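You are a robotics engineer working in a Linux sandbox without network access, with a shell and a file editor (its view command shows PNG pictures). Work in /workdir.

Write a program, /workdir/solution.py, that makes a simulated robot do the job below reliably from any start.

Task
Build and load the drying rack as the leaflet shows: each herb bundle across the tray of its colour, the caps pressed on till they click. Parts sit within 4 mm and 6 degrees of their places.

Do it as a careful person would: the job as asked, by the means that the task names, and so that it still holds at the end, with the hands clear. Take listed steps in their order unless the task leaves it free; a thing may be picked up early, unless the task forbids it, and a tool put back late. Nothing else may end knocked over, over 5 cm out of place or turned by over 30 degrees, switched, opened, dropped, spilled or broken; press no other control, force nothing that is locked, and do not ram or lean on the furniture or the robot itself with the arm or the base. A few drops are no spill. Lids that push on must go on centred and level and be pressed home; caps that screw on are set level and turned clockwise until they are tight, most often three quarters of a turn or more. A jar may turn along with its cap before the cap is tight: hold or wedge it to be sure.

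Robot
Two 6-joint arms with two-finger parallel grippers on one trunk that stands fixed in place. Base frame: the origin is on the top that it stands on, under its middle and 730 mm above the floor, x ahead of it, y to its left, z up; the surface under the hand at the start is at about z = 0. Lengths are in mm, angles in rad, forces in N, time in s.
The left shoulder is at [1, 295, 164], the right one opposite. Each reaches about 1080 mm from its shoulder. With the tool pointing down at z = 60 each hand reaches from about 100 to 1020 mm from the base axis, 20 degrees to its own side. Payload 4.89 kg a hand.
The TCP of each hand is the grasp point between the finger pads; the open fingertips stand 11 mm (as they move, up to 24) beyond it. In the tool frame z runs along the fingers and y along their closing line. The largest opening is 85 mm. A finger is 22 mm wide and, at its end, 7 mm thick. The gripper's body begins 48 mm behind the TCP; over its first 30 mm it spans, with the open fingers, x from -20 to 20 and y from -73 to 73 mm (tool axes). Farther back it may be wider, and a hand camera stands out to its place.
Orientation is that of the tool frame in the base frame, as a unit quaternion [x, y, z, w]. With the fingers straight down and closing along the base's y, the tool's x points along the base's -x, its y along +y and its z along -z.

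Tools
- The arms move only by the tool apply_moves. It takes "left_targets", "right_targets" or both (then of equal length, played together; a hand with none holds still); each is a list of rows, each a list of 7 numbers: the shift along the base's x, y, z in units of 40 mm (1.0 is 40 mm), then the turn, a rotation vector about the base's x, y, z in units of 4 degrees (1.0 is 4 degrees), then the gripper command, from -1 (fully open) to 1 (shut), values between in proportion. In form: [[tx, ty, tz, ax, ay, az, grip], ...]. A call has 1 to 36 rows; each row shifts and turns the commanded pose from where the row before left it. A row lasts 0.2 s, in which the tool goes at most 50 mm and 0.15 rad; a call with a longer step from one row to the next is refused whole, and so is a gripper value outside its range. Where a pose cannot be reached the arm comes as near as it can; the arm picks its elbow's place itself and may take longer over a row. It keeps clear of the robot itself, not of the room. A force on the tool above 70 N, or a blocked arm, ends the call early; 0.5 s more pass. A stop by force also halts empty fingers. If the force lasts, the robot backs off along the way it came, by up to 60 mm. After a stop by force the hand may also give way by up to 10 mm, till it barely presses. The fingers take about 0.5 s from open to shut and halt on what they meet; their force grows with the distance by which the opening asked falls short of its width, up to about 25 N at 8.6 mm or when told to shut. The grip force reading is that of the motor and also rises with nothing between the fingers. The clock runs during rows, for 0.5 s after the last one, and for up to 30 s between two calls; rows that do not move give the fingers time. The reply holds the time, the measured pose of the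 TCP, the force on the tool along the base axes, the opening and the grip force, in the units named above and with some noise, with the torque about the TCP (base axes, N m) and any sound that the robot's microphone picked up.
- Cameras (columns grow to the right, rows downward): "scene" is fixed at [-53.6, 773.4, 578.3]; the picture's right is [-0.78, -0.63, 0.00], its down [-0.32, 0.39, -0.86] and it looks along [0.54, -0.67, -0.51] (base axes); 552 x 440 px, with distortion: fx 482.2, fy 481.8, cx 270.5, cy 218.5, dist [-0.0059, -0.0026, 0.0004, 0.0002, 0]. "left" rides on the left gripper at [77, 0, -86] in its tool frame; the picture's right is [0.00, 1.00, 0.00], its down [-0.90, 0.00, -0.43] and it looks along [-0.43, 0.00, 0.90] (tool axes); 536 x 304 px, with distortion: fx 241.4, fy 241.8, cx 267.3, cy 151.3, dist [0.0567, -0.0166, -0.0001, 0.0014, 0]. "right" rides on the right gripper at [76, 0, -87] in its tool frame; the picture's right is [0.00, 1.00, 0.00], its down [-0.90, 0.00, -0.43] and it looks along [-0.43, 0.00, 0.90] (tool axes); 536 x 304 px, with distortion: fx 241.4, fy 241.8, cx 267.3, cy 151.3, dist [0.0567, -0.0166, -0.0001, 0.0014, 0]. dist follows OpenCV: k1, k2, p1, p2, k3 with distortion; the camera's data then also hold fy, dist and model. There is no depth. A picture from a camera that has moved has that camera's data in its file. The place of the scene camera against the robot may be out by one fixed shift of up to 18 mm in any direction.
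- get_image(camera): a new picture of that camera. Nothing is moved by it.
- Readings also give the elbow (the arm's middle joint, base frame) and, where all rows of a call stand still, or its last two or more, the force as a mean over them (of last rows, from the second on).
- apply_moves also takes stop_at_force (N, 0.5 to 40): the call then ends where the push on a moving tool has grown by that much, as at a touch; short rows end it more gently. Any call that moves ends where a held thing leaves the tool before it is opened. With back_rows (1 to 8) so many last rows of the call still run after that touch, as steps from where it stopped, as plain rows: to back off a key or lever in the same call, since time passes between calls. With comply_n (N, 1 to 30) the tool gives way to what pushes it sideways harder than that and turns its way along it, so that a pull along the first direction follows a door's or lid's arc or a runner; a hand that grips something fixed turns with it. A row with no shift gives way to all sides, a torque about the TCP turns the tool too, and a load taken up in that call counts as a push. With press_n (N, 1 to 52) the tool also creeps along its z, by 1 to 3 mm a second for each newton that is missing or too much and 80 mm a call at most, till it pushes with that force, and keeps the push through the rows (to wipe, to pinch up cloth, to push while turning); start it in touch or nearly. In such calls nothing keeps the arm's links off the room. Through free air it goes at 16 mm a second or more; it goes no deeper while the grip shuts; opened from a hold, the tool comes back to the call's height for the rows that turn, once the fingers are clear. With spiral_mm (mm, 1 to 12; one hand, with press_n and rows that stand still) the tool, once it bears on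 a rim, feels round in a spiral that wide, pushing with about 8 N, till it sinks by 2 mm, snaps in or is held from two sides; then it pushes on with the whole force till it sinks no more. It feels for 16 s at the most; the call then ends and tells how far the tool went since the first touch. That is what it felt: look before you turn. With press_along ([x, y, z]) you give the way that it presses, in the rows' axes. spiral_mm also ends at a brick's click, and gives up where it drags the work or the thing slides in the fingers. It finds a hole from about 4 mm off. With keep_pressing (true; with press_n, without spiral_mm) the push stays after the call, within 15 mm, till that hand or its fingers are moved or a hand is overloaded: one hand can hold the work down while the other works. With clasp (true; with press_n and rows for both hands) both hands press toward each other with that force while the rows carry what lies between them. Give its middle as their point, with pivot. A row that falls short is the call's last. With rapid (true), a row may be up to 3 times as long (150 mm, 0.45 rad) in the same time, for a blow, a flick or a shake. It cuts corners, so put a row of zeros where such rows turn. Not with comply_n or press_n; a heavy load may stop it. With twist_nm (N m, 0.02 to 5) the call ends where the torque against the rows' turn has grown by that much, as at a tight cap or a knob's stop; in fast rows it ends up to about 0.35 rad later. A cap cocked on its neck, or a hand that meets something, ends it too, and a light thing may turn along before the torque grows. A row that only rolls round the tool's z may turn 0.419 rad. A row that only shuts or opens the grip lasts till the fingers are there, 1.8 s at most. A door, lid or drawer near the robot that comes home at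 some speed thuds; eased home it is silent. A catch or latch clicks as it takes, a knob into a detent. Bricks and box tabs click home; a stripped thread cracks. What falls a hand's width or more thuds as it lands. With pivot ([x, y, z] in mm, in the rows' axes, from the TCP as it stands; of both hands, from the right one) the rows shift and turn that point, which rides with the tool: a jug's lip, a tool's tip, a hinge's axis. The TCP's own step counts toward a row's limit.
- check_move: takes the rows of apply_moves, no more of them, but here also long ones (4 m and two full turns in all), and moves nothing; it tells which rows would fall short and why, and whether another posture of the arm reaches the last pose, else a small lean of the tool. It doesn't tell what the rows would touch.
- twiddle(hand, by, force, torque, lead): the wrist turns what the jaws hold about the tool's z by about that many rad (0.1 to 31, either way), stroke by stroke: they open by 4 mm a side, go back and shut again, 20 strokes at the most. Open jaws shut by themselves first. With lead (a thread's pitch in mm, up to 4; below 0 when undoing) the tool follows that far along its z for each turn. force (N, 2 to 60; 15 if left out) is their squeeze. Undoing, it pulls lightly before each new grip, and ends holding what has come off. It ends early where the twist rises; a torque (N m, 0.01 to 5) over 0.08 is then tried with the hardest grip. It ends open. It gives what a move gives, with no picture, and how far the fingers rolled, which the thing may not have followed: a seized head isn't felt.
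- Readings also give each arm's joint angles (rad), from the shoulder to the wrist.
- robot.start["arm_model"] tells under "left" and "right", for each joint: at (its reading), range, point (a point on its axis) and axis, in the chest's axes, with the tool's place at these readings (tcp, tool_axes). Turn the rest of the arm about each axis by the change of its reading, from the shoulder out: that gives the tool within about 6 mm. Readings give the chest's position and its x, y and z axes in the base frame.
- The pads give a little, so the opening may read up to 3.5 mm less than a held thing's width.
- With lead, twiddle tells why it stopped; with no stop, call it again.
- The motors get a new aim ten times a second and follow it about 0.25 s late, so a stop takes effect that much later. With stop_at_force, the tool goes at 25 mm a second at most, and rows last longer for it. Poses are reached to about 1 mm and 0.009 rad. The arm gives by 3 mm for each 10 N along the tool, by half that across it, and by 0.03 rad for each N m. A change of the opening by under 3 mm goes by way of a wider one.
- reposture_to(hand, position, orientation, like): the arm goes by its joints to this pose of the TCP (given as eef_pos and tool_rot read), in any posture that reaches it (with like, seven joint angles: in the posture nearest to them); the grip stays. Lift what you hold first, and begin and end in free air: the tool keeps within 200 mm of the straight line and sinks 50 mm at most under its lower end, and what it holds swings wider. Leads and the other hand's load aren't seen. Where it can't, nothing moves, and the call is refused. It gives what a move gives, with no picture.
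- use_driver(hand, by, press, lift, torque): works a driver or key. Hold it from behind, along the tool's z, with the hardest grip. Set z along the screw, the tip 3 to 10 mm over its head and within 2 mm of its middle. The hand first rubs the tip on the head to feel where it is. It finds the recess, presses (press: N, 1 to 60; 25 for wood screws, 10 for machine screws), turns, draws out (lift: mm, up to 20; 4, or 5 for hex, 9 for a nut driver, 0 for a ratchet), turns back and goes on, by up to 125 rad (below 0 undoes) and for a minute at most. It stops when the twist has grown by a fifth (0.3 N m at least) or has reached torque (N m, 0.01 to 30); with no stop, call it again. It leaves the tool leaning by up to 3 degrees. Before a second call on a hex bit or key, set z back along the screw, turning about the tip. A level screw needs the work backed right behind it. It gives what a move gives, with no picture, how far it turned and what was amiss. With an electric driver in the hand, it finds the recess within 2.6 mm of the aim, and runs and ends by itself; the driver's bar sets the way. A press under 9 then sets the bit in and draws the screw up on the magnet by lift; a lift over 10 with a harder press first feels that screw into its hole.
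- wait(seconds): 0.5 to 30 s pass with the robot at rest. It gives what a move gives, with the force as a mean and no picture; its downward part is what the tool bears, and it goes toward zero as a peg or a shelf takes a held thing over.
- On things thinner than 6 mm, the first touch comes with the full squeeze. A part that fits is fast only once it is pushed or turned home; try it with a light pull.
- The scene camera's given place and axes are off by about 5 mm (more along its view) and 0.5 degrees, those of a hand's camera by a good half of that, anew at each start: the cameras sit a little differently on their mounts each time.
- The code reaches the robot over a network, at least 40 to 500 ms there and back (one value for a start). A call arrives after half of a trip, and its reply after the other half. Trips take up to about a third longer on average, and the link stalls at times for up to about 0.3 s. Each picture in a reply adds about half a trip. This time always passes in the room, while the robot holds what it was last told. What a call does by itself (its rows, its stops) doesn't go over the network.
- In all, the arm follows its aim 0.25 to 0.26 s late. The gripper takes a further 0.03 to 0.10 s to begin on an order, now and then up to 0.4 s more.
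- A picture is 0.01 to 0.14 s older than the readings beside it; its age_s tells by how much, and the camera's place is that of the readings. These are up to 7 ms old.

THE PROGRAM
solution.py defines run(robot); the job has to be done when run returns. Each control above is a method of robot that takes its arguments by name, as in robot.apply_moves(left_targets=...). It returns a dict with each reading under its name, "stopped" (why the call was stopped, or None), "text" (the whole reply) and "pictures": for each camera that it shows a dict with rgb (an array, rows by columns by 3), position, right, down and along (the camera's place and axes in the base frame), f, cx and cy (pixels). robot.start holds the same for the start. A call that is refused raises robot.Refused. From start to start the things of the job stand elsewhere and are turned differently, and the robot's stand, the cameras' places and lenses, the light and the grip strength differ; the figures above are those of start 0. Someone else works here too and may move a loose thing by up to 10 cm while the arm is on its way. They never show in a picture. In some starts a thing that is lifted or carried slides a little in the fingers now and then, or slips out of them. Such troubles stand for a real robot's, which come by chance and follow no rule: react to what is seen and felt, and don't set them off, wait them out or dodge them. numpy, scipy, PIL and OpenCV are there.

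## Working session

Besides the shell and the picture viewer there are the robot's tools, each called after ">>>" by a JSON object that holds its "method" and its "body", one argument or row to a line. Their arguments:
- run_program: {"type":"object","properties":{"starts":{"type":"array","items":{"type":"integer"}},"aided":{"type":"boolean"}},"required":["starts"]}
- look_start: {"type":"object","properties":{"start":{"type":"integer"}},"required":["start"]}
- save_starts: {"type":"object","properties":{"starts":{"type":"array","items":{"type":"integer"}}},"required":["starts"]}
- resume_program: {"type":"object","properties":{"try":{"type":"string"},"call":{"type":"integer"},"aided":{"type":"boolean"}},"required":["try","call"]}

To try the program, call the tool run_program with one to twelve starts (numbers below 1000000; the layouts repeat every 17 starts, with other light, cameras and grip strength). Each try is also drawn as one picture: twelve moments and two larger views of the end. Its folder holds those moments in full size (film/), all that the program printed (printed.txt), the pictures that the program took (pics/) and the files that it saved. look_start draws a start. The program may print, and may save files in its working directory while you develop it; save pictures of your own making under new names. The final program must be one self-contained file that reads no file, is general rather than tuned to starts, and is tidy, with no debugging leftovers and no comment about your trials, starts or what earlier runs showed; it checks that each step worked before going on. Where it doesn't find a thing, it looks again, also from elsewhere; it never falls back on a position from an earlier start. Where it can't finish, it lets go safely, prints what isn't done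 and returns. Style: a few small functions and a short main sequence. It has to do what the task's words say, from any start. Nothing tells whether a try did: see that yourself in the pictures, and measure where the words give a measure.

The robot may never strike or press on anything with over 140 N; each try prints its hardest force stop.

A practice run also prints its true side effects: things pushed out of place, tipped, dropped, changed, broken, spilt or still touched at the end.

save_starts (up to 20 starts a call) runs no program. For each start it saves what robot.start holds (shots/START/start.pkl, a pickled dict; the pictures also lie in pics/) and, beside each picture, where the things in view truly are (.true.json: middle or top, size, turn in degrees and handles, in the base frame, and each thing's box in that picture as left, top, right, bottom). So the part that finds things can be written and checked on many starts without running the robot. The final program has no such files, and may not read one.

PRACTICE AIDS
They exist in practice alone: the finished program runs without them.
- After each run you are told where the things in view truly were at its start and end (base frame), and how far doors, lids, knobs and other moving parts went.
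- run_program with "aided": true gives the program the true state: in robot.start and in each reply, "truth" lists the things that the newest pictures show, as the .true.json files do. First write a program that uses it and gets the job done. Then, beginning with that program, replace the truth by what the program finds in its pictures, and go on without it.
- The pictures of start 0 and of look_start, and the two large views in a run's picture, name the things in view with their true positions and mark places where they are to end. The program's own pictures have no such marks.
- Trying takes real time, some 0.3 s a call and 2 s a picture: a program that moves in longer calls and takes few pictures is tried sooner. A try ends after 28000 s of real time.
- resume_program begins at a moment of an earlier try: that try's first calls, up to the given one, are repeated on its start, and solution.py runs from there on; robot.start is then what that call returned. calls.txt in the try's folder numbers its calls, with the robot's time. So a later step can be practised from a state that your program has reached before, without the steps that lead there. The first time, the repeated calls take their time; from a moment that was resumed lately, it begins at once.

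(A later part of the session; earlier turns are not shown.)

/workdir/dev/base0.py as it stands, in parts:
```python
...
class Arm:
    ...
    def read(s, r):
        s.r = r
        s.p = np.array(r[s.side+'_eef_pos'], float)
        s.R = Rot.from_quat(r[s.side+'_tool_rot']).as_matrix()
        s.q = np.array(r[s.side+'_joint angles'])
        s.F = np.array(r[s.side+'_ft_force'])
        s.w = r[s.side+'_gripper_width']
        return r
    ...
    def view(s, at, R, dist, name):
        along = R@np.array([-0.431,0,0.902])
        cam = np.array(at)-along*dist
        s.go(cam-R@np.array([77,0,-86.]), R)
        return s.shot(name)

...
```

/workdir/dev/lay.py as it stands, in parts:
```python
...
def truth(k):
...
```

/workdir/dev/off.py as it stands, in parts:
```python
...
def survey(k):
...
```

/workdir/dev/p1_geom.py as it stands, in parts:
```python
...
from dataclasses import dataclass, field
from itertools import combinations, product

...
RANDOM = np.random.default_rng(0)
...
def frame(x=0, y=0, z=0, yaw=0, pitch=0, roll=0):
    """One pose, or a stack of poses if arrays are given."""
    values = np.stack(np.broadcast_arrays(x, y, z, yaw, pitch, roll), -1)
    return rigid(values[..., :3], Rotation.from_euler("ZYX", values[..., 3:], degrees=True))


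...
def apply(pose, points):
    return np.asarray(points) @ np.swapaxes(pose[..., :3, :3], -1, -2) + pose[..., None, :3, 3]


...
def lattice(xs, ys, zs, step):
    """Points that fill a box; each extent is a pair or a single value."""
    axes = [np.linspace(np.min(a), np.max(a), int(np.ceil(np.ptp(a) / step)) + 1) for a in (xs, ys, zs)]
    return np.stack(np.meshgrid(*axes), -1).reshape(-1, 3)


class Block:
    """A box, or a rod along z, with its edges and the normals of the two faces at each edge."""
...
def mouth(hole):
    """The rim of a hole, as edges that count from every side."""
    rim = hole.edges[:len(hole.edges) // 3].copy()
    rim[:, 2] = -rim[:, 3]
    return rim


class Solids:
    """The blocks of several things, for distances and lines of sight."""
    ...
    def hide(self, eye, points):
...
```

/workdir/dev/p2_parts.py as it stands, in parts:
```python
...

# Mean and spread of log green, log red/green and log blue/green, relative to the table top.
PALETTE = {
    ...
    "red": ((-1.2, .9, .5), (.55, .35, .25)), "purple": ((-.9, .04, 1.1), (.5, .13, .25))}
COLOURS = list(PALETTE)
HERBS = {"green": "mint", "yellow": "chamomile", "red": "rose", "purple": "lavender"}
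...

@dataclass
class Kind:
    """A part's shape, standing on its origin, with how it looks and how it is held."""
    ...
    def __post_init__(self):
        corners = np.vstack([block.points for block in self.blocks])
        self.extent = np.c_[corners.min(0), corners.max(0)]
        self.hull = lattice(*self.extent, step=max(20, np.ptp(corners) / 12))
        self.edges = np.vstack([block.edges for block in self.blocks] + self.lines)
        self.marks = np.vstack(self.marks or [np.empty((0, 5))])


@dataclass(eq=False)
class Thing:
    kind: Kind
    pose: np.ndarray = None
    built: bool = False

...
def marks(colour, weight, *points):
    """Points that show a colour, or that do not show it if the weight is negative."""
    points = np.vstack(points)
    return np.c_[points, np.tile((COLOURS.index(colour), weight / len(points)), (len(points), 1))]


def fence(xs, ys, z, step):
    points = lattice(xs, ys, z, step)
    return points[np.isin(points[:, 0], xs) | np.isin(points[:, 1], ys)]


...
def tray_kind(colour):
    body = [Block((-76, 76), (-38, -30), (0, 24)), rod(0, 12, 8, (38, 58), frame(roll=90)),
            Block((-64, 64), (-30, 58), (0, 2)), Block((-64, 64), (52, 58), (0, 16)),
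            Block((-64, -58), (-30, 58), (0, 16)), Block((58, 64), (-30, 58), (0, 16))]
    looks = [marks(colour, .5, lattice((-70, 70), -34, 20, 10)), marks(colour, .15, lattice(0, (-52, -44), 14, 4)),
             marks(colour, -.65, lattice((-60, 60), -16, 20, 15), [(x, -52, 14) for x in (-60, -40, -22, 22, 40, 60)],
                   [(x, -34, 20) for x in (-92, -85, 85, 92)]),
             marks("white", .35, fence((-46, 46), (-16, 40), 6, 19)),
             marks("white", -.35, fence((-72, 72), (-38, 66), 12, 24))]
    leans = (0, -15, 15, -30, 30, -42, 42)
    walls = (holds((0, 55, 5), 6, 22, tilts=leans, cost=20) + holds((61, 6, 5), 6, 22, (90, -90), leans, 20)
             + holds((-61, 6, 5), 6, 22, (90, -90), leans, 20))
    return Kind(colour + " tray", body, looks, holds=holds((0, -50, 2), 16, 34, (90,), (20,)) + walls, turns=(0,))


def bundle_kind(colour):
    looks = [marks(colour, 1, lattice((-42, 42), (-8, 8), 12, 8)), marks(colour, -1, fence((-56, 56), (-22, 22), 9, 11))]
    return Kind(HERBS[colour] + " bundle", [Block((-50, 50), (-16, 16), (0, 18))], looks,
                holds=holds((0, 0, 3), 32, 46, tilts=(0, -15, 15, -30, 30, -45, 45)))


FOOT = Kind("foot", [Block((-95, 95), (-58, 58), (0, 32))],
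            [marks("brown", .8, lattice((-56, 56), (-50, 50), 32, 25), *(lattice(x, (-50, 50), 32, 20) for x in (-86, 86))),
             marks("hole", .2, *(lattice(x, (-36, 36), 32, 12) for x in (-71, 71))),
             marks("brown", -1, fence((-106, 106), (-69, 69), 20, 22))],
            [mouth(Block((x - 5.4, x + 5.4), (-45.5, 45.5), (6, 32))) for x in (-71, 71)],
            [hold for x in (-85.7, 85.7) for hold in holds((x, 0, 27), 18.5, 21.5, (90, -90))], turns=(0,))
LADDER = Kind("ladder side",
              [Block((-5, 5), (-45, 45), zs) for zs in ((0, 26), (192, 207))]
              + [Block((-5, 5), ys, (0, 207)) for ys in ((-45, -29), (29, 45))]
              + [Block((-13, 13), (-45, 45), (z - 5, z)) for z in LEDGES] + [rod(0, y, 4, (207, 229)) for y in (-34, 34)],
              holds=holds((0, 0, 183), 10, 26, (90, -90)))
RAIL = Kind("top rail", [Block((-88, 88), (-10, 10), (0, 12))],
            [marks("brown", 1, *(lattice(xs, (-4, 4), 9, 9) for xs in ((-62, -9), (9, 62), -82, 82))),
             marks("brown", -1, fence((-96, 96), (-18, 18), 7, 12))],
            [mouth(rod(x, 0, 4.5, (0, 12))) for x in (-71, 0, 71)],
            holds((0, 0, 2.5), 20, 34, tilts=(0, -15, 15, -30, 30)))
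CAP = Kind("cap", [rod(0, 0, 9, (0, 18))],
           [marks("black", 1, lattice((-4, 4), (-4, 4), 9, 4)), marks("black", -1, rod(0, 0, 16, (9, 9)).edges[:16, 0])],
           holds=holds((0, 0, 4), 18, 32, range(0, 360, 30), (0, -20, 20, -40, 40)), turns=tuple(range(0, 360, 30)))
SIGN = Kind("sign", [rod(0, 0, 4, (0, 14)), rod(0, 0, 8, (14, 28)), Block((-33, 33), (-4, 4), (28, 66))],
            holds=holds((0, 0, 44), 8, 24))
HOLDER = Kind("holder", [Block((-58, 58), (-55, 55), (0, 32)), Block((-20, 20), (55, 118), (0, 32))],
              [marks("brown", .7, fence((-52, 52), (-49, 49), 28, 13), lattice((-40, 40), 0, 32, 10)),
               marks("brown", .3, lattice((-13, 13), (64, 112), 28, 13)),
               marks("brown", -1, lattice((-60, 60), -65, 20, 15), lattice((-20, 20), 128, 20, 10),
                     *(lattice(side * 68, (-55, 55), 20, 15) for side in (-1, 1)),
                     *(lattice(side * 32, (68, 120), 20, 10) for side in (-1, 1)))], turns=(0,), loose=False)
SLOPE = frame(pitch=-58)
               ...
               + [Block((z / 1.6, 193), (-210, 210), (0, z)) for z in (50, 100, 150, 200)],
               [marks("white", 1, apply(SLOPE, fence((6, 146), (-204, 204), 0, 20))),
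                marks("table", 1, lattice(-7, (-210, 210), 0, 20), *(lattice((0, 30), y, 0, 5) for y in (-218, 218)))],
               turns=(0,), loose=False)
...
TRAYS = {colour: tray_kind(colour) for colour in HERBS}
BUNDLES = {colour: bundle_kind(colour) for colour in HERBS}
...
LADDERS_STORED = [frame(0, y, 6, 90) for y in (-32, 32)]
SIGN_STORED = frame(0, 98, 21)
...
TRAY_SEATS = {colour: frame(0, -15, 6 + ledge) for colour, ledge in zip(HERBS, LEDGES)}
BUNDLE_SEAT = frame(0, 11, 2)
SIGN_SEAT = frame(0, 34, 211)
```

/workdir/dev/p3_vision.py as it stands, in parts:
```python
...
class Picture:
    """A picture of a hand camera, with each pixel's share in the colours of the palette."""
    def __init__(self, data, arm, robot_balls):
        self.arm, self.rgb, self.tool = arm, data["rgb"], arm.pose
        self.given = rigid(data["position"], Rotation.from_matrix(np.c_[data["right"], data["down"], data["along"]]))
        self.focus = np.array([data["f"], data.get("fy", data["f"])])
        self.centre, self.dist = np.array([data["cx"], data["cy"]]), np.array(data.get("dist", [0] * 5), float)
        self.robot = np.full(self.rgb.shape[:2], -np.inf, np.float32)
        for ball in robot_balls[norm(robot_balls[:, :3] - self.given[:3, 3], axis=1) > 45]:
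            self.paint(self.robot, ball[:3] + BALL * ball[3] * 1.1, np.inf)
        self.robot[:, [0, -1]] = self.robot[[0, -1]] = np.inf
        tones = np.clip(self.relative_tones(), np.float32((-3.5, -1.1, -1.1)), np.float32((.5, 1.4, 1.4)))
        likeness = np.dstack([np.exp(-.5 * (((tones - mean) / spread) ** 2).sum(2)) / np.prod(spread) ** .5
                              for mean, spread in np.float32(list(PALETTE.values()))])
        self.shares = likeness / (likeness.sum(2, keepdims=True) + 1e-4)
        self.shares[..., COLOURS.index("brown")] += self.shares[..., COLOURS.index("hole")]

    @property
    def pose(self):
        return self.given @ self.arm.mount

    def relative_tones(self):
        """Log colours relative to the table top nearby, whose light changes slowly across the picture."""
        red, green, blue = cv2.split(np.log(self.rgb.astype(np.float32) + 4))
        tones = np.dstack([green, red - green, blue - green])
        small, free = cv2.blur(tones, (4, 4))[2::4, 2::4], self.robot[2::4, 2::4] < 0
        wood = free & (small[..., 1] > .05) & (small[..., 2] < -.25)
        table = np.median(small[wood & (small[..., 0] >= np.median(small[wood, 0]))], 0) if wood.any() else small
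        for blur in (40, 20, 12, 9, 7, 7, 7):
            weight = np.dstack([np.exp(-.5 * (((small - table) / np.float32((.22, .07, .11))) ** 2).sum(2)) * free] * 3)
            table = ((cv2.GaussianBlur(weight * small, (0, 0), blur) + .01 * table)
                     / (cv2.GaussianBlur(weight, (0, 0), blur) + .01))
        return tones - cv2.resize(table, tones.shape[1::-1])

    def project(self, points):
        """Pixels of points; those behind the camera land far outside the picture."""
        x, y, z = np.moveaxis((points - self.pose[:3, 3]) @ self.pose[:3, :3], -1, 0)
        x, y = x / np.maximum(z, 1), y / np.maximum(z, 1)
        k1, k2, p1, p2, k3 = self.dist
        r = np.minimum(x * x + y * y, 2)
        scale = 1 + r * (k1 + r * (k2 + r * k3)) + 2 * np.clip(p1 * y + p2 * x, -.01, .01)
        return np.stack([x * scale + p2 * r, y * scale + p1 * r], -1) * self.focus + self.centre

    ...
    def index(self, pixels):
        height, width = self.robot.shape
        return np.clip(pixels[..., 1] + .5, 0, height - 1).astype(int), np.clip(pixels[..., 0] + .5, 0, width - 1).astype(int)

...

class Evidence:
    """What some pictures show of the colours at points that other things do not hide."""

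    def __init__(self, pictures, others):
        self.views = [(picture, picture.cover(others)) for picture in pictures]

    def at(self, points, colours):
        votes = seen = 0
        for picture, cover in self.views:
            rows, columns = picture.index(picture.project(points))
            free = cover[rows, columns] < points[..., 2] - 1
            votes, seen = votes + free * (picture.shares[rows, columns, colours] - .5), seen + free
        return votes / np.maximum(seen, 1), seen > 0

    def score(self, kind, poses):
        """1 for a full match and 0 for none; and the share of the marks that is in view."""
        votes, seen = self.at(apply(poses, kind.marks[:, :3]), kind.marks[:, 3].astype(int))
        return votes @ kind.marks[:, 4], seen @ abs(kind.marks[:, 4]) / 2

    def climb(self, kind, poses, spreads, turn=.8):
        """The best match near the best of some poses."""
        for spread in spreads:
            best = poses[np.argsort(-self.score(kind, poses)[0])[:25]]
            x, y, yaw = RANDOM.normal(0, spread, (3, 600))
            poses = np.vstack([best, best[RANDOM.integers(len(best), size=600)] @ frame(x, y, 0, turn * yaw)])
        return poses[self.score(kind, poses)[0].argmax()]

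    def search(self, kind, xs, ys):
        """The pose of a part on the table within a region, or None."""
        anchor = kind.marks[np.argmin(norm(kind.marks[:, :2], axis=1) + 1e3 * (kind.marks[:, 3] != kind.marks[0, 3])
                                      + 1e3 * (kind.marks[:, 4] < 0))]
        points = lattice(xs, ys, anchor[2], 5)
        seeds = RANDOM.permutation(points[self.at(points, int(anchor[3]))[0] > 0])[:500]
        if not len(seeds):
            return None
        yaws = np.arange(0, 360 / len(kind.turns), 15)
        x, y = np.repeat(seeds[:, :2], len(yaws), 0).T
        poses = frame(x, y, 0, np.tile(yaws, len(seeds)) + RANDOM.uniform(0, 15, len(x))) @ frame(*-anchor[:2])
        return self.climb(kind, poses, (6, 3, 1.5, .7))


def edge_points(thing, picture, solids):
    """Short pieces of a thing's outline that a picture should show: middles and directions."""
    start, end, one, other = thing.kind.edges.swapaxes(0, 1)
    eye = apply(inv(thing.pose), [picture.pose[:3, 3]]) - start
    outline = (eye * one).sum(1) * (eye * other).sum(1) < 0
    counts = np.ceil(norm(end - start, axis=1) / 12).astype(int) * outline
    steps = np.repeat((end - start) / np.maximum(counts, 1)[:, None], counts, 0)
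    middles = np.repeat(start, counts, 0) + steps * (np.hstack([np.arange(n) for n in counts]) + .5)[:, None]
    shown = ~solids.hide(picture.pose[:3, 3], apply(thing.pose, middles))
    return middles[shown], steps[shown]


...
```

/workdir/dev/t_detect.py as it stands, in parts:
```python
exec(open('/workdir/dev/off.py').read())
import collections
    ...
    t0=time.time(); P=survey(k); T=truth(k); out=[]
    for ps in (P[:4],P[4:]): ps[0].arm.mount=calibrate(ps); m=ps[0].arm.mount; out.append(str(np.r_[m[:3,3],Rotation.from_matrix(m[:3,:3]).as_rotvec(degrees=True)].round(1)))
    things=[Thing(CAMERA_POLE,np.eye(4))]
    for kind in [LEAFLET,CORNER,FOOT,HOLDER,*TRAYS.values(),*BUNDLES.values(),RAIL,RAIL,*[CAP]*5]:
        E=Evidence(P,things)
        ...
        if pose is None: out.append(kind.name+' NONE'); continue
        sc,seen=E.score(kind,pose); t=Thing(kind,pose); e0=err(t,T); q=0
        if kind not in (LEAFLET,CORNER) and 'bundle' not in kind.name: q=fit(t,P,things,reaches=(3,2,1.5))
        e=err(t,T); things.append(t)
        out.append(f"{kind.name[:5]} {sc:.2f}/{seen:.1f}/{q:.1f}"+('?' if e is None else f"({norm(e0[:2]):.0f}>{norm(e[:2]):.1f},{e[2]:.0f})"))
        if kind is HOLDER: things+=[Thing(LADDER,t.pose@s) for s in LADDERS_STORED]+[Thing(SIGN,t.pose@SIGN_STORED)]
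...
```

View /tmp/a.png

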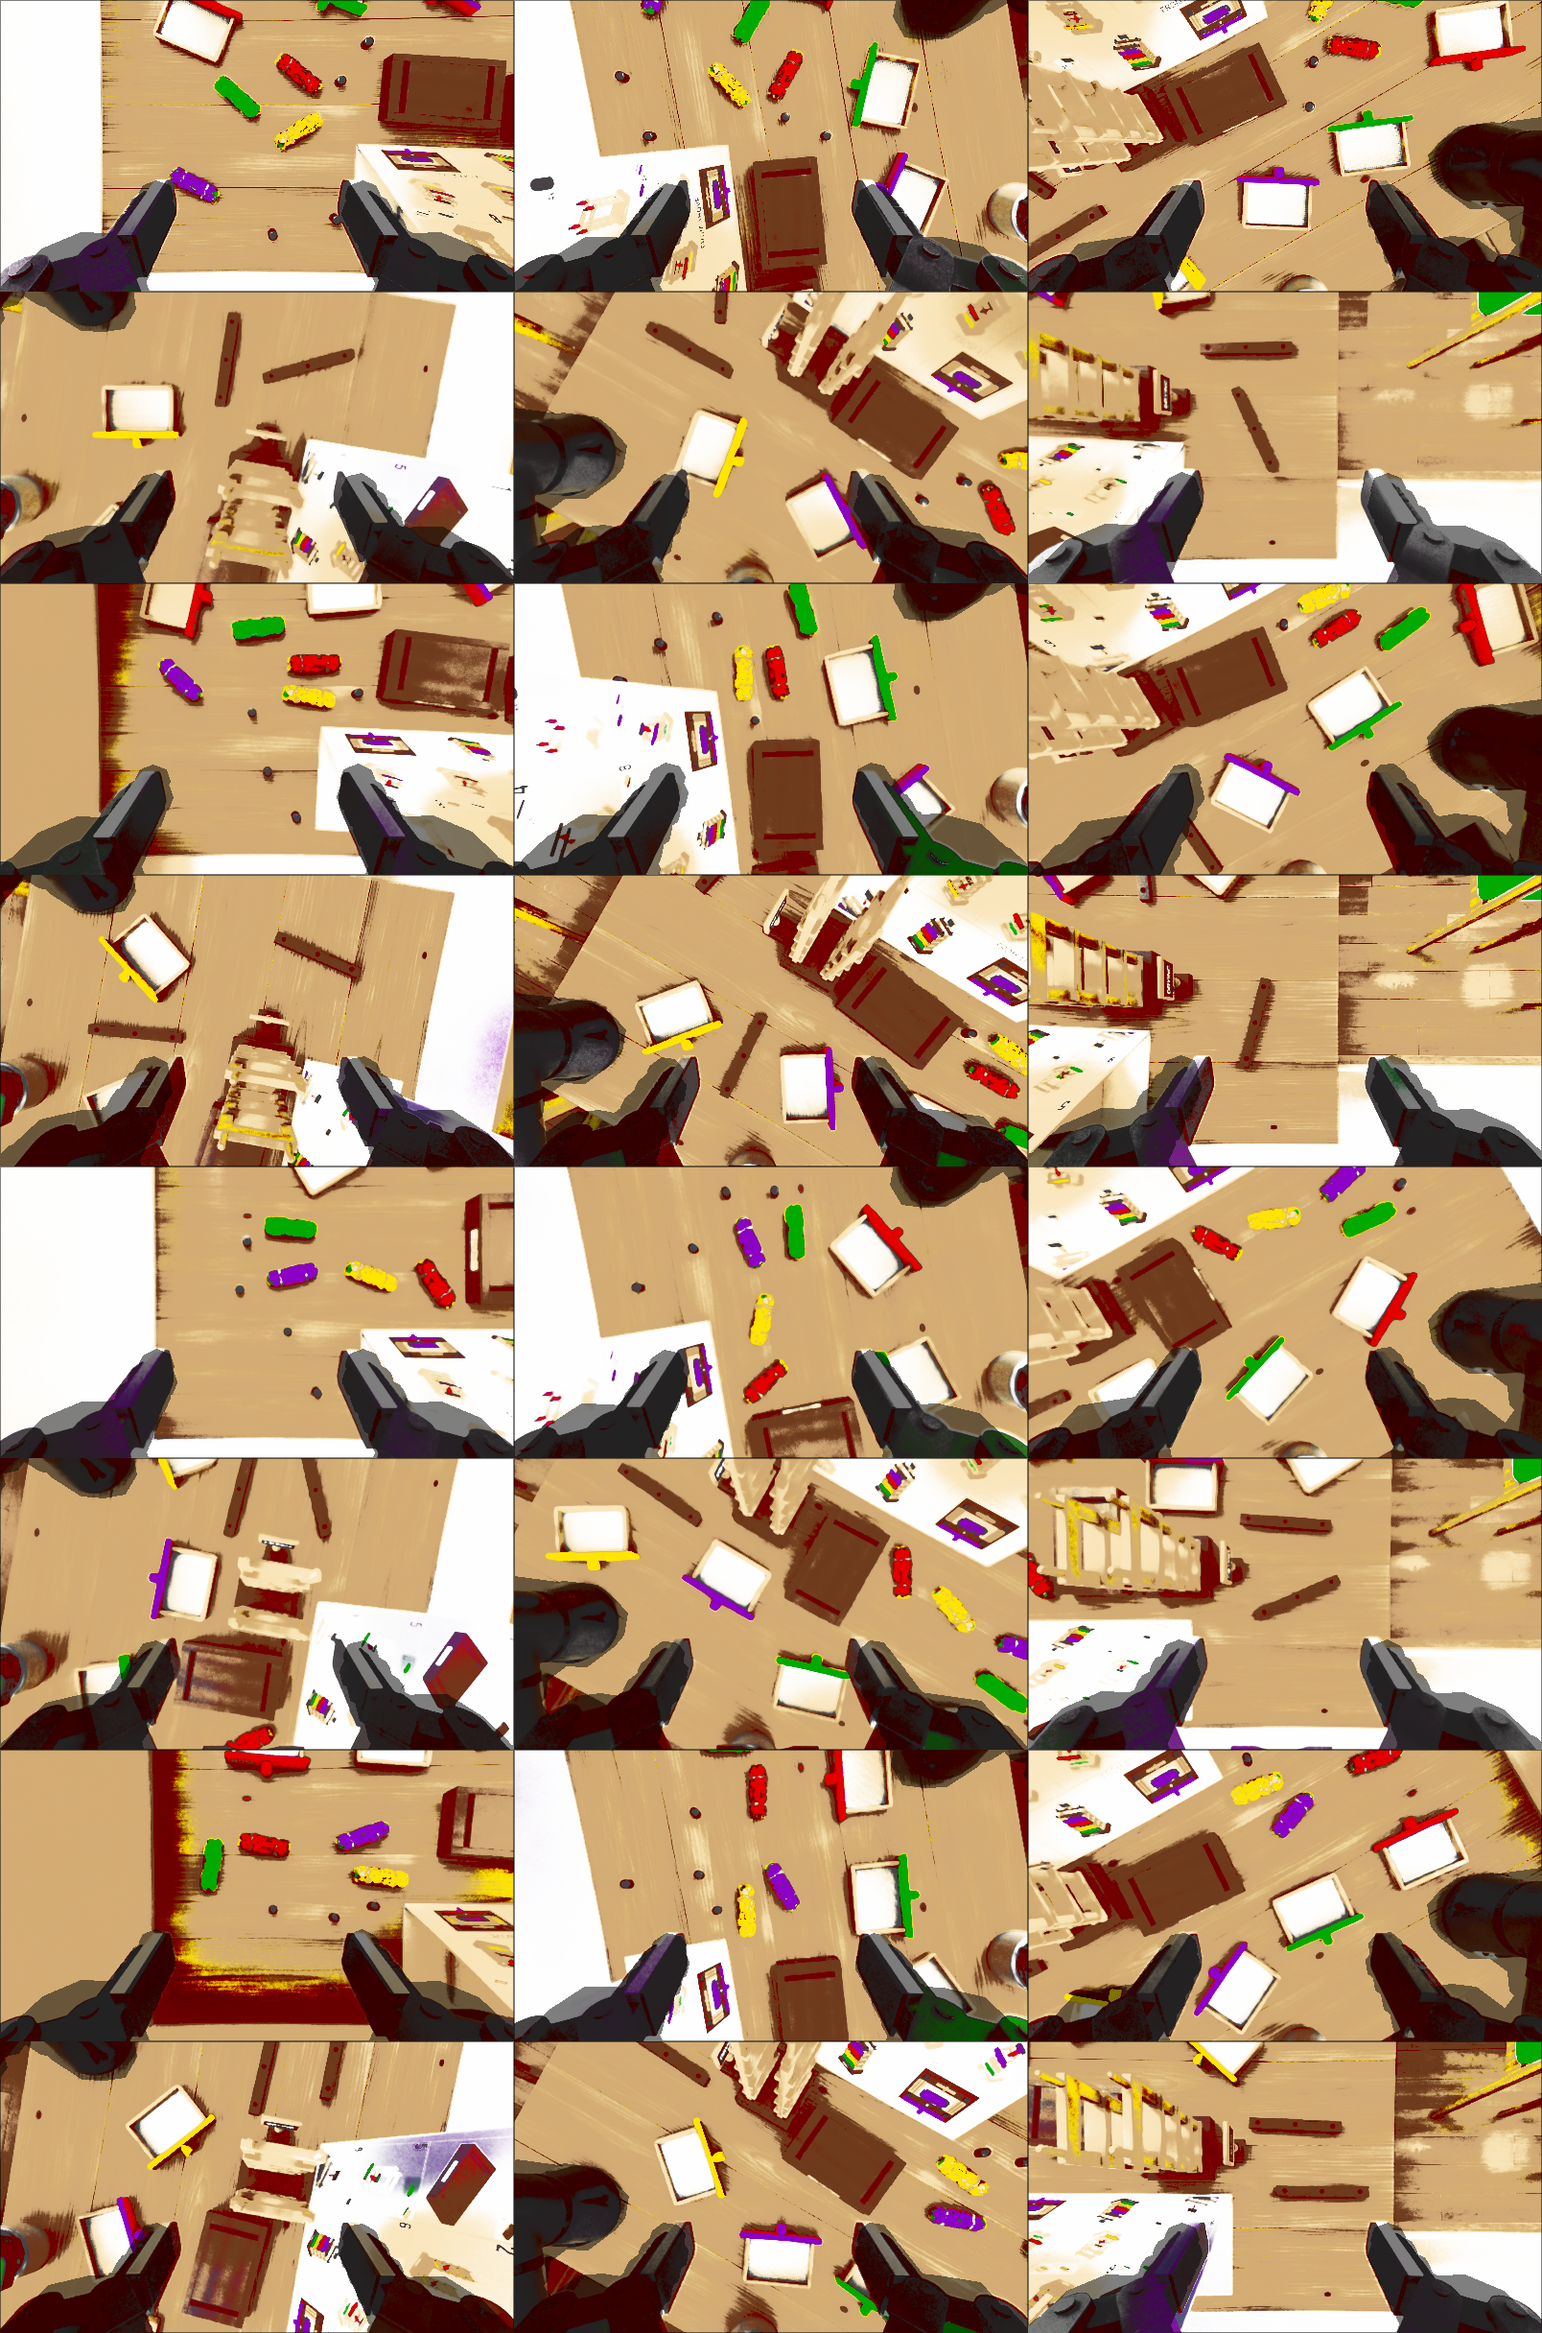

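```bash
cd /workdir/dev && python3 - <<'E'
s=open('p3_vision.py').read()
i=s.index("    def relative_tones"); j=s.index("    def project")
s=s[:i]+'''    def relative_tones(self):
        """Brightness, redness and blueness against the table nearby, whose light varies across the picture."""
        red, green, blue = cv2.split(np.log(self.rgb.astype(np.float32) + 4))
        tones = np.dstack([green, red - green + .5 * (blue - green), blue - green])
        small, free = cv2.blur(tones, (4, 4))[2::4, 2::4], self.robot[2::4, 2::4] < 0
        wood = free & (abs(small[..., 1] + .04) < .1) & (small[..., 2] < -.35)
        table = usual = np.median(small[wood] if wood.any() else small[free], 0)
        for blur in (40, 20, 12, 9, 8, 8):
            weight = np.dstack([np.exp(-.5 * (((small - table) / np.float32((.22, .05, .11))) ** 2).sum(2)) * free] * 3)
            table = ((cv2.GaussianBlur(weight * small, (0, 0), blur) + .02 * table)
                     / (cv2.GaussianBlur(weight, (0, 0), blur) + .02))
            table = usual + np.clip(table - usual, np.float32((-.7, -.05, -.35)), np.float32((.4, .05, .12)))
        return tones - cv2.resize(table, tones.shape[1::-1])

'''+s[j:]
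open('p3_vision.py','w').write(s)
E
cat > /tmp/a.py <<'E'
exec(open('/workdir/dev/off.py').read())
import collections
D=collections.defaultdict(list)
for k in range(17):
    P=survey(k); T=truth(k); hy=T[1]['centre'][1]-32
    ths=[Thing(LADDER,frame(438,hy)@s) for s in LADDERS_STORED]+[Thing(LEAFLET,frame(535.5,hy-200)),Thing(SIGN,frame(438,hy)@SIGN_STORED)]; S=Solids(ths)
    for p in P:
        tn=p.relative_tones()
        def samp(name,W):
            ix=p.index(p.project(W)); ok=(p.robot[ix]<0)&~S.hide(p.pose[:3,3],W); D[name].append(tn[ix][ok])
        for t in T:
            F=frame(*t['centre'][:2],0,t['yaw']); nm=t['name']; f=lambda *a:apply(F,lattice(*a))
            if norm(F[:2,3]-p.pose[:2,3])>330: continue
            if 'tray' in nm: samp(nm,f((-65,65),-34,22,10)); samp('mesh',f((-40,40),(0,20),2,10)); samp('wall',f((-50,50),55,16,10))
            if 'bundle' in nm: samp(nm,f((-38,38),(-6,6),14,5))
            if 'foot' in nm: samp(nm,f((-50,50),(-45,45),32,10)); [samp('slot',f(x,(-30,30),32,10)) for x in(-71,71)]; W=apply(F,fence((-103,103),(-66,66),0,10)); samp('footshadow',W[~Solids([Thing(FOOT,F)]).hide(p.pose[:3,3],W)])
            if 'rail' in nm: samp(nm,f((15,55),0,12,10)); samp(nm,f((-55,-15),0,12,10))
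            if 'cap' in nm: samp(nm,f((-2,2),(-2,2),12,2))
        samp('table',lattice((400,720),(hy-790,hy-760),0,20)); samp('table',lattice((300,720),(hy+370,hy+390),0,20)); samp('table',lattice((80,110),(-150,150),0,20))
        samp('paper',apply(frame(535.5,hy-200)@SLOPE,fence((5,300),(-205,205),.5,20)))
        samp('wallroom',lattice((400,720),hy-800,(20,100),40));samp('wallroom',lattice(750,(hy-700,hy-500),(20,60),40))
        samp('holder',apply(frame(438,hy),np.vstack([lattice((-52,52),0,32,10),lattice((-15,15),(62,112),32,10),lattice(-53,(-50,50),32,10)])))
        samp('ladder',apply(frame(438,hy),np.vstack([lattice((-25,25),y,213.1,10) for y in(-32,32)])))
for n,v in D.items():
    v=np.vstack(v); print(f'{n:20s}',len(v),*[np.percentile(v[:,i],[3,16,50,84,97]).astype(float).round(2) for i in range(3)])
E
python3 /tmp/a.py
```

```text
green drying tray    595 [-0.86 -0.35 -0.19 -0.08  0.  ] [-1.11 -0.98 -0.82 -0.43 -0.08] [-0.38 -0.22 -0.1   0.05  0.23]
mesh                 4798 [-0.07  0.08  0.18  0.24  0.3 ] [-0.05 -0.03 -0.01  0.01  0.02] [0.28 0.33 0.37 0.42 0.46]
wall                 1929 [-0.75 -0.12  0.12  0.23  0.33] [-0.04 -0.02 -0.    0.01  0.02] [-0.15  0.08  0.2   0.27  0.34]
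mint bundle          3473 [-1.11 -0.73 -0.45 -0.23 -0.07] [-1.6  -1.31 -1.12 -0.92 -0.65] [-1.17 -0.78 -0.59 -0.43 -0.21]
chamomile bundle     3919 [-0.98 -0.38 -0.04  0.14  0.24] [-0.95 -0.41 -0.24 -0.13 -0.07] [-1.92 -0.74 -0.31 -0.05  0.14]
red drying tray      507 [-1.58 -1.06 -0.72 -0.45 -0.26] [0.31 0.62 0.92 1.18 1.4 ] [0.2  0.48 0.61 0.68 0.74]
rose bundle          4260 [-2.41 -1.86 -1.39 -0.82 -0.22] [0.18 0.49 1.2  1.62 1.98] [-0.14  0.25  0.54  0.77  0.91]
lavender bundle      3428 [-1.86 -1.4  -1.03 -0.57 -0.18] [0.06 0.25 0.56 0.78 0.99] [0.45 0.73 1.15 1.39 1.59]
dowel cap            1273 [-1.66 -1.51 -1.35 -1.03 -0.56] [-0.07 -0.01  0.04  0.09  0.13] [-0.03  0.26  0.37  0.46  0.56]
table                5688 [-0.48 -0.19  0.    0.1   0.2 ] [-0.03 -0.02 -0.    0.01  0.04] [-0.17 -0.08 -0.    0.05  0.11]
paper                2431 [-0.88 -0.17  0.26  0.51  0.69] [-0.02 -0.    0.02  0.04  0.2 ] [-0.05  0.08  0.38  0.49  0.61]
wallroom             1098 [-0.13  0.11  0.33  0.42  0.48] [-0.01  0.01  0.03  0.04  0.06] [0.24 0.42 0.51 0.58 0.62]
holder               1871 [-2.35 -1.68 -0.99 -0.64 -0.08] [-0.01  0.09  0.21  0.29  0.39] [-0.47 -0.2  -0.07  0.07  0.22]
ladder               394 [-0.4  -0.03  0.13  0.31  0.38] [-0.03 -0.02 -0.    0.02  0.11] [-0.07  0.01  0.09  0.24  0.33]
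rack foot            6975 [-1.01 -0.87 -0.69 -0.53 -0.4 ] [0.13 0.15 0.19 0.23 0.26] [-0.13 -0.07  0.01  0.12  0.26]
slot                 844 [-3.58 -3.28 -2.7  -1.99 -1.01] [0.13 0.23 0.38 0.71 1.05] [-0.59 -0.25  0.02  0.32  0.54]
footshadow           2755 [-1.45 -0.89 -0.26 -0.09  0.01] [-0.02 -0.    0.02  0.07  0.16] [-0.42 -0.26 -0.05  0.01  0.05]
purple drying tray   613 [-1.17 -0.74 -0.6  -0.45 -0.19] [0.12 0.48 0.62 0.75 0.88] [0.39 0.83 1.06 1.2  1.36]
top rail             1046 [-1.12 -0.91 -0.77 -0.65 -0.54] [0.13 0.17 0.2  0.24 0.27] [-0.15 -0.09 -0.02  0.06  0.15]
yellow drying tray   747 [-0.44  0.06  0.15  0.2   0.24] [-0.59 -0.51 -0.4  -0.23 -0.08] [-1.09 -0.93 -0.72 -0.36  0.02]
```

```bash
cd /workdir/dev && python3 - <<'E'
s=open('p2_parts.py').read()
i=s.index("# Mean and spread"); j=s.index("COLOURS =")
s=s[:i]+'''# Mean and spread of brightness, redness and blueness against the table top (see Picture.relative_tones).
PALETTE = {
    "table": ((-.05, 0, -.02), (.28, .028, .1)), "shade": ((-.9, .03, -.18), (.45, .045, .16)),
    "pale": ((.1, 0, .19), (.32, .025, .08)), "white": ((.2, .01, .45), (.4, .03, .11)),
    "brown": ((-.85, .2, 0), (.4, .055, .14)), "hole": ((-2.7, .4, 0), (.6, .35, .35)),
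    "black": ((-1.4, .04, .34), (.38, .07, .15)),
    "green": ((-.4, -1.05, -.4), (.45, .25, .35)), "yellow": ((0, -.33, -.5), (.45, .16, .4)),
    "red": ((-1.2, 1.1, .55), (.55, .4, .25)), "purple": ((-.9, .58, 1.1), (.5, .22, .28))}
'''+s[j:]
s=s.replace('''        self.marks = np.vstack(self.marks or [np.empty((0, 5))])
''','''        self.marks = np.vstack(self.marks or [np.empty((0, 5))])

    @cache
    def marks_shown(self, eye):
        """Which marks count from a viewpoint: the part may neither hide one nor lie behind one off it."""
        beyond = np.where(self.marks[:, 4:] < 0, 3, 1)
        return ~Solids([Thing(self, np.eye(4))]).hide(eye, eye + beyond * (self.marks[:, :3] - eye))
''').replace("@dataclass\nclass Kind","@dataclass(eq=False)\nclass Kind")
open('p2_parts.py','w').write(s)
E
sed -n '/^def marks/,/^def holds/p' p2_parts.py
```

```text
def marks(colour, weight, *points):
    """Points that show a colour, or that do not show it if the weight is negative."""
    points = np.vstack(points)
    return np.c_[points, np.tile((COLOURS.index(colour), weight / len(points)), (len(points), 1))]


def fence(xs, ys, z, step):
    points = lattice(xs, ys, z, step)
    return points[np.isin(points[:, 0], xs) | np.isin(points[:, 1], ys)]


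def holds(tips, width, opening, yaws=(0, 180), tilts=(0,), cost=0):
```

```bash
cd /workdir/dev && python3 - <<'E'
import re
s=open('p2_parts.py').read()
s=s.replace("< 0, 3, 1)","< 0, 3, .96)")
s=s.replace('''def holds(''','''def ring(x, y, zs, step):
    """Points round a rectangle of these half sizes, at several heights."""
    return np.vstack([fence((-x, x), (-y, y), z, step) for z in zs])


def holds(''',1)
i=s.index("    looks = [marks(colour, .5"); j=s.index("    leans =")
s=s[:i]+'''    looks = [marks(colour, .4, lattice((-73, 73), -34, 23, 12)), marks(colour, .2, lattice((-4, 4), (-55, -43), 16, 6)),
             marks(colour, -.6, lattice((-56, 56), -25, 22, 16), [(x, -44, 2) for x in (-65, -45, -20, 20, 45, 65)],
                   [(x, -34, z) for x in (-88, -80, 80, 88) for z in (2, 22)], [(x, -50, 12) for x in (-14, 14)]),
             marks("white", .4, fence((-52, 52), (-22, 46), 3, 18)),
             marks("white", -.4, fence((-69, 69), (-34, 63), 14, 20))]
'''+s[j:]
i=s.index("    looks = [marks(colour, 1,"); j=s.index("    return Kind(HERBS")
s=s[:i]+'''    looks = [marks(colour, 1, lattice((-44, 44), (-9, 9), 13, 8)), marks(colour, -1, ring(53, 19, [9], 9), ring(60, 25, [9], 17))]
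'''+s[j:]
s=s.replace('Block((-50, 50), (-16, 16), (0, 18))','Block((-49, 49), (-15, 15), (0, 17))')
i=s.index('            [marks("brown", .8'); j=s.index("            [mouth(Block")
s=s[:i]+'''            [marks("brown", .6, ring(91, 54, [32], 20), lattice((-45, 45), (-25, 25), 32, 30)),
             marks("hole", .4, *(lattice(x, (-40, 40), 32, 12) for x in (-73, -69, 69, 73))),
             marks("hole", -.3, *(lattice(x, (-40, 40), 32.1, 20) for x in (-83, -59, 59, 83))),
             marks("brown", -.7, ring(99, 62, (0, 32), 22), ring(109, 72, [16], 30))],
'''+s[j:]
i=s.index('            [marks("brown", 1, *(lattice(xs'); j=s.index("            [mouth(rod")
s=s[:i]+'''            [marks("brown", 1, ring(85, 6, [11], 12)), marks("brown", -1, ring(92, 14, [6], 14), ring(99, 20, [6], 25))],
'''+s[j:]
i=s.index('           [marks("black", 1'); j=s.index("           holds=holds((0, 0, 4)")
s=s[:i]+'''           [marks("black", 1, circle(5, 17), circle(5, 3)), marks("black", -1, circle(14, 9), circle(20, 9))],
'''+s[j:]
s=s.replace('''def holds(''','''def circle(radius, z):
    return np.array([(radius * np.cos(a), radius * np.sin(a), z) for a in np.radians(range(0, 360, 30))])


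def holds(''',1)
i=s.index('HOLDER = Kind'); j=s.index("SLOPE =")
s=s[:i]+'''HOLDER = Kind("holder", [Block((-58, 58), (-55, 55), (0, 32)), Block((-20, 20), (55, 118), (0, 32))],
              [marks("brown", .7, ring(54, 51, (6, 30), 14), lattice((-40, 40), 0, 32, 10)),
               marks("brown", .3, fence((-16, 16), (62, 114), 30, 11)),
               marks("brown", -.7, ring(64, 61, (0, 32), 16), fence((-26, 26), (64, 124), 16, 12))],
              turns=(0,), loose=False)
'''+s[j:]
s=s.replace('''[marks("white", 1, apply(SLOPE, fence((6, 146), (-204, 204), 0, 20))),
                marks("table", 1, lattice(-7, (-210, 210), 0, 20), *(lattice((0, 30), y, 0, 5) for y in (-218, 218)))],''',
'''[marks("white", 1, apply(SLOPE, fence((5, 105), (-205, 205), 0, 15))),
                marks("white", -1, lattice(-6, (-210, 210), 0, 20), *(lattice((0, 30), y, 0, 3) for y in (-216, 216)))],''')
s=s.replace('''        return ~Solids([Thing(self, np.eye(4))]).hide(''','''        return ~self.solids.hide(''')
s=s.replace('''        self.marks = np.vstack(self.marks or [np.empty((0, 5))])
''','''        self.marks = np.vstack(self.marks or [np.empty((0, 5))])
        self.solids = Solids([Thing(self, np.eye(4))])
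''')
s=s.replace('''BUNDLE_SEAT =''','''BUNDLE_SEAT =''')
s=s.rstrip()+'''
HOLDER.solids = Solids([Thing(LADDER, pose) for pose in LADDERS_STORED] + [Thing(SIGN, SIGN_STORED), Thing(HOLDER, np.eye(4))])


'''
s=s.replace('''        beyond = np.where(self.marks[:, 4:] < 0, 3, .96)
''','''        beyond = np.where(self.marks[:, 4:] < 0, 3, .96)
''').replace('''marks("hole", -.3, *(lattice(x, (-40, 40), 32.1, 20) for x in (-83, -59, 59, 83))),
             marks("brown", -.7,''','''marks("brown", -1,''').replace('marks("brown", -.7, ring(64','marks("brown", -1, ring(64')
open('p2_parts.py','w').write(s)
s=open('p1_geom.py').read()
s=s.replace("from itertools","from functools import cache\nfrom itertools")
open('p1_geom.py','w').write(s)
s=open('p3_vision.py').read()
s=s.replace("np.float32((-3.5, -1.1, -1.1)), np.float32((.5, 1.4, 1.4)))","np.float32((-3.5, -1.4, -1.1)), np.float32((.5, 1.6, 1.4)))")
s=s.replace('''        self.shares[..., COLOURS.index("brown")] += self.shares[..., COLOURS.index("hole")]
''','''        for colour, shadowed in (("brown", "hole"), ("table", "shade")):
            self.shares[..., COLOURS.index(colour)] += self.shares[..., COLOURS.index(shadowed)]
''')
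i=s.index("class Evidence"); j=s.index("def edge_points")
s=s[:i]+'''class Evidence:
    """What some pictures show of the colours at points that other things do not hide."""

    def __init__(self, pictures, others):
        self.views = [(picture, picture.cover(others)) for picture in pictures]

    def at(self, points, colours, shown=lambda picture: True):
        votes = seen = 0
        for picture, cover in self.views:
            rows, columns = picture.index(picture.project(points))
            free = (cover[rows, columns] < points[..., 2] - 1) & shown(picture)
            votes, seen = votes + free * picture.shares[rows, columns, colours], seen + free
        return votes / np.maximum(seen, 1), seen > 0

    def score(self, kind, poses):
        """1 for a full match and 0 for none; and the share of the part that is in view."""
        def shown(picture):
            eyes = apply(inv(poses), [picture.pose[:3, 3]])[:, 0]
            cells, which = np.unique((eyes / 50).round() * 50, axis=0, return_inverse=True)
            return np.array([kind.marks_shown(tuple(eye)) for eye in cells])[which]

        votes, seen = self.at(apply(poses, kind.marks[:, :3]), kind.marks[:, 3].astype(int), shown)
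        on, off = np.maximum(kind.marks[:, 4], 0), np.maximum(-kind.marks[:, 4], 0)
        return votes @ on / np.maximum(seen @ on, .7) - (votes @ off + .02) / (seen @ off + .04), seen @ on

    def climb(self, kind, poses, spreads, turn=.7):
        """The best matches near some poses, best first."""
        for spread in spreads:
            best = poses[np.argsort(-self.score(kind, poses)[0])[:25]]
            x, y, yaw = RANDOM.normal(0, spread, (3, 500))
            poses = np.vstack([best, best[RANDOM.integers(len(best), size=500)] @ frame(x, y, 0, turn * yaw)])
        return poses[np.argsort(-self.score(kind, poses)[0])[0]]

    def search(self, kind, xs, ys):
        """The best match for a part on the table within a region."""
        own = kind.marks[(kind.marks[:, 3] == kind.marks[0, 3]) & (kind.marks[:, 4] > 0)]
        points = lattice(xs, ys, own[:, 2].mean(), 4)
        seeds = points[np.argsort(-self.at(points, int(own[0, 3]))[0])[:5000]]
        seeds = seeds[self.at(seeds, int(own[0, 3]))[0] > .5] if len(seeds) else seeds
        if not len(seeds):
            return frame(*points[0, :2])
        x, y, _ = RANDOM.choice(seeds, 6000).T
        u, v = RANDOM.choice(own, 6000).T[:2]
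        poses = frame(x, y, 0, RANDOM.uniform(0, 360, 6000)) @ frame(-u, -v)
        return self.climb(kind, poses, (12, 7, 4, 2, 1))


'''+s[j:]
open('p3_vision.py','w').write(s)
s=open('t_detect.py').read()
s=s.replace("sc,seen=E.score(kind,pose)","(sc,),(seen,)=E.score(kind,pose[None])").replace("reaches=(3,2,1.5)","reaches=(4,3,2,1.5)")
s=s.replace('''out.append(str(np.r_''','''(str(np.r_''').replace("{sc:.2f}/{seen:.1f}/{q:.1f}","{sc*10:.0f}/{q*10:.0f}").replace("kind.name[:5]","kind.name[:3]").replace("{norm(e[:2]):.1f},{e[2]:.0f}","{norm(e[:2]):.0f},{abs(e[2]):.0f}")
s=s.replace("FOOT,HOLDER,*TRAYS.values(),*BUNDLES.values(),RAIL,RAIL","*TRAYS.values(),*BUNDLES.values(),FOOT,RAIL,RAIL,HOLDER")
open('t_detect.py','w').write(s)
E
cat > det.sh <<'E'
(python3 t_detect.py 0 1 2 3 4 5 6 7 8 > /tmp/o1 2>&1 & python3 t_detect.py 9 10 11 12 13 14 15 16 > /tmp/o2 2>&1; wait); cat /tmp/o1 /tmp/o2
E
sh det.sh
```

```text
0 11s lea 9/0(1>1,0) cor 5/0(233>233,0) gre 8/7(2>1,0) yel 7/7(3>1,0) red 8/6(2>2,0) pur 8/6(1>1,0) min 10/0(3>3,0) cha 4/0(826>826,13) ros 8/0(3>3,0) lav 0/0(583>583,14) foo 9/7(1>2,0) top 10/5(1>1,1) top 5/2(942>942,44) hol 9/5(2>0,0) cap 8/4? cap 6/4(1>1,0) cap 7/4(0>1,0) cap 6/4? cap 5/3?
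1 10s lea 9/0(1>1,0) cor 5/0(140>140,0) gre 7/5(2>1,1) yel 7/7(1>1,1) red 8/5(3>2,0) pur 8/6(2>2,1) min 10/0(3>3,2) cha 9/0(2>2,1) ros 7/0(3>3,1) lav 8/0(0>0,1) foo 8/6(2>2,0) top 9/5(1>1,1) top 9/4(2>2,2) hol 8/5(1>0,0) cap 7/4? cap 7/4(0>2,0) cap 7/5(1>2,0) cap 6/4? cap 5/3?
2 10s lea 9/0(80>80,0) cor 5/0(141>141,0) gre 7/6(1>1,1) yel 8/8(3>0,0) red 7/7(2>1,0) pur 9/7(1>0,0) min 10/0(1>1,3) cha 8/0(2>2,2) ros 7/0(1>1,1) lav 8/0(3>3,1) foo 7/7(2>1,1) top 10/6(0>0,0) top 10/5(1>0,0) hol 7/5(3>1,0) cap 8/5(2>1,0) cap 7/5? cap 6/3? cap 6/4(2>1,0) cap 6/3?
3 11s lea 8/0(1>1,0) cor 5/0(236>236,0) gre 8/5(0>2,0) yel 8/7(2>1,0) red 7/6(1>1,0) pur 7/7(0>1,1) min 1/0(453>453,63) cha 9/0(2>2,0) ros 7/0(2>2,1) lav 8/0(3>3,0) foo 8/6(2>1,0) top 10/6(1>0,0) top 5/2(855>854,21) hol 9/5(2>1,0) cap 8/4(3>2,0) cap 7/4(2>1,0) cap 6/4(4>2,0) cap 7/3(477>477,0) cap 6/4(184>187,0)
4 11s lea 7/0(1>1,0) cor 5/0(97>97,0) gre 6/6(1>1,1) yel 7/7(2>1,0) red 7/7(0>1,0) pur 7/7(1>1,1) min 10/0(1>1,2) cha 8/0(1>1,2) ros 7/0(7>7,2) lav 7/0(1>1,3) foo 7/8(1>0,1) top 9/5(1>0,0) top 8/6(0>0,0) hol 8/6(2>0,0) cap 9/5(1>0,0) cap 9/4(1>1,0) cap 8/5(0>0,0) cap 7/5(0>0,0) cap 6/3(329>328,0)
5 10s lea 8/0(1>1,0) cor 5/0(142>142,0) gre 7/6(1>1,0) yel 7/7(2>1,0) red 8/7(2>2,0) pur 8/7(0>1,0) min 10/0(1>1,1) cha 8/0(2>2,1) ros 7/0(2>2,2) lav 8/0(4>4,0) foo 9/7(0>1,1) top 10/6(0>0,0) top 8/5(1>1,0) hol 8/6(1>0,0) cap 8/6? cap 8/5(2>1,0) cap 6/2? cap 6/3? cap 5/3?
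6 10s lea 8/0(90>90,0) cor 5/0(31>31,0) gre 7/6(1>0,0) yel 7/7(1>2,0) red 7/6(2>0,1) pur 7/8(2>0,0) min 10/0(2>2,2) cha 9/0(1>1,1) ros 7/0(5>5,2) lav 8/0(2>2,0) foo 9/7(2>1,0) top 10/5(2>2,0) top 10/5(2>1,0) hol 8/5(2>1,0) cap 8/5? cap 7/5? cap 7/5(1>0,0) cap 6/4? cap 5/5(1>0,0)
7 10s lea 8/0(25>25,0) cor 5/0(141>141,0) gre 7/7(2>2,0) yel 7/7(3>1,0) red 8/7(3>2,0) pur 6/7(1>0,0) min 9/0(1>1,1) cha 7/0(1>1,4) ros 7/0(8>8,0) lav 7/0(2>2,3) foo 7/8(2>2,0) top 10/6(1>1,0) top 9/6(1>1,0) hol 7/5(2>1,0) cap 8/6(1>1,0) cap 7/5(1>1,0) cap 7/5(2>2,0) cap 7/5(1>1,0) cap 5/4(211>210,0)
8 11s lea 9/0(6>6,0) cor 5/0(91>91,0) gre 7/5(1>0,0) yel 7/6(4>1,0) red 7/5(3>1,1) pur 8/7(2>1,0) min 10/0(2>2,1) cha 9/0(2>2,1) ros 7/0(3>3,1) lav 8/0(1>1,3) foo 7/5(1>1,0) top 10/4(0>0,0) top 10/4(1>0,0) hol 9/4(2>2,0) cap 8/5? cap 8/4? cap 7/4(2>1,0) cap 6/3? cap 6/3?
9 11s lea 6/0(316>316,0) cor 5/0(17>17,0) gre 6/7(1>1,0) yel 7/6(3>1,0) red 7/7(1>1,0) pur 7/7(3>1,1) min 10/0(1>1,2) cha 8/0(2>2,1) ros 7/0(2>2,1) lav 7/0(2>2,0) foo 8/7(1>1,0) top 9/5(2>1,0) top 9/4(1>1,0) hol 8/5(2>1,0) cap 8/6(1>1,0) cap 7/5(1>1,0) cap 7/5(2>2,0) cap 7/5? cap 6/2?
10 10s lea 9/0(5>5,0) cor 5/0(51>51,0) gre 7/6(2>2,0) yel 8/7(3>1,0) red 7/7(1>1,0) pur 9/7(1>0,0) min 10/0(1>1,1) cha 8/0(2>2,0) ros 8/0(5>5,3) lav 8/0(1>1,1) foo 8/7(1>2,1) top 9/6(1>1,0) top 9/6(1>1,0) hol 9/5(1>2,0) cap 7/4? cap 7/5? cap 5/4(4>2,0) cap 5/2? cap 5/4(2>2,0)
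11 10s lea 6/0(65>65,0) cor 5/0(141>141,0) gre 8/7(1>1,0) yel 8/7(3>1,0) red 7/6(1>0,0) pur 8/6(2>1,1) min 10/0(3>3,2) cha 8/0(2>2,1) ros 2/0(687>687,26) lav 8/0(3>3,0) foo 9/8(1>1,0) top 9/6(1>1,0) top 9/5(1>0,0) hol 8/6(2>0,0) cap 8/5? cap 7/3? cap 7/4? cap 6/5(1>1,0) cap 6/3?
12 11s lea 8/0(30>30,0) cor 5/0(96>96,0) gre 7/7(2>1,0) yel 8/7(3>1,0) red 7/7(1>1,0) pur 7/8(2>1,1) min 10/0(3>3,3) cha 8/0(2>2,0) ros 7/0(3>3,1) lav 8/0(2>2,1) foo 8/7(2>1,0) top 10/5(1>1,0) top 9/5(1>2,0) hol 9/5(2>1,0) cap 8/5(1>1,0) cap 8/5? cap 7/5(1>1,0) cap 6/5(2>1,0) cap 6/4?
13 11s lea 8/0(1>1,0) cor 5/0(142>142,0) gre 7/7(1>2,0) yel 7/7(1>1,0) red 7/7(1>1,0) pur 7/7(1>1,0) min 2/0(288>288,87) cha 4/0(290>290,62) ros 7/0(2>2,2) lav 8/0(3>3,2) foo 9/8(0>1,0) top 9/5(1>0,1) top 9/6(1>1,0) hol 8/6(3>1,0) cap 7/4(0>1,0) cap 7/6? cap 7/5? cap 6/3? cap 4/3?
14 10s lea 9/0(3>3,0) cor 5/0(71>71,0) gre 7/7(1>1,0) yel 7/7(2>1,0) red 7/7(2>1,0) pur 8/7(4>8,0) min 9/0(1>1,2) cha 8/0(2>2,1) ros 8/0(1>1,0) lav 8/0(2>2,0) foo 9/7(1>1,0) top 9/5(1>1,0) top 9/4(1>1,0) hol 8/4(3>2,0) cap 9/6(1>0,0) cap 8/4(0>1,0) cap 8/5(1>1,0) cap 8/4(1>2,0) cap 6/1(260>261,0)
15 10s lea 6/0(28>28,0) cor 5/0(90>90,0) gre 7/6(2>1,0) yel 7/6(5>1,0) red 7/7(3>1,0) pur 8/7(1>1,1) min 10/0(2>2,0) cha 9/0(0>0,2) ros 7/0(0>0,1) lav 8/0(3>3,1) foo 8/7(1>1,1) top 9/6(1>1,0) top 8/6(1>1,0) hol 8/6(3>1,0) cap 8/5? cap 8/5(2>1,0) cap 7/5(1>1,0) cap 5/3? cap 5/2?
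16 10s lea 7/0(24>24,0) cor 5/0(141>141,0) gre 8/6(2>1,0) yel 7/7(2>0,0) red 7/6(4>1,1) pur 7/6(1>1,1) min 10/0(2>2,3) cha 9/0(3>3,2) ros 7/0(1>1,2) lav 8/0(2>2,0) foo 8/7(3>1,0) top 9/6(2>1,0) top 9/6(2>1,0) hol 8/6(2>1,0) cap 9/4? cap 8/5(1>1,0) cap 6/5(1>1,0) cap 7/3? cap 6/4?
```

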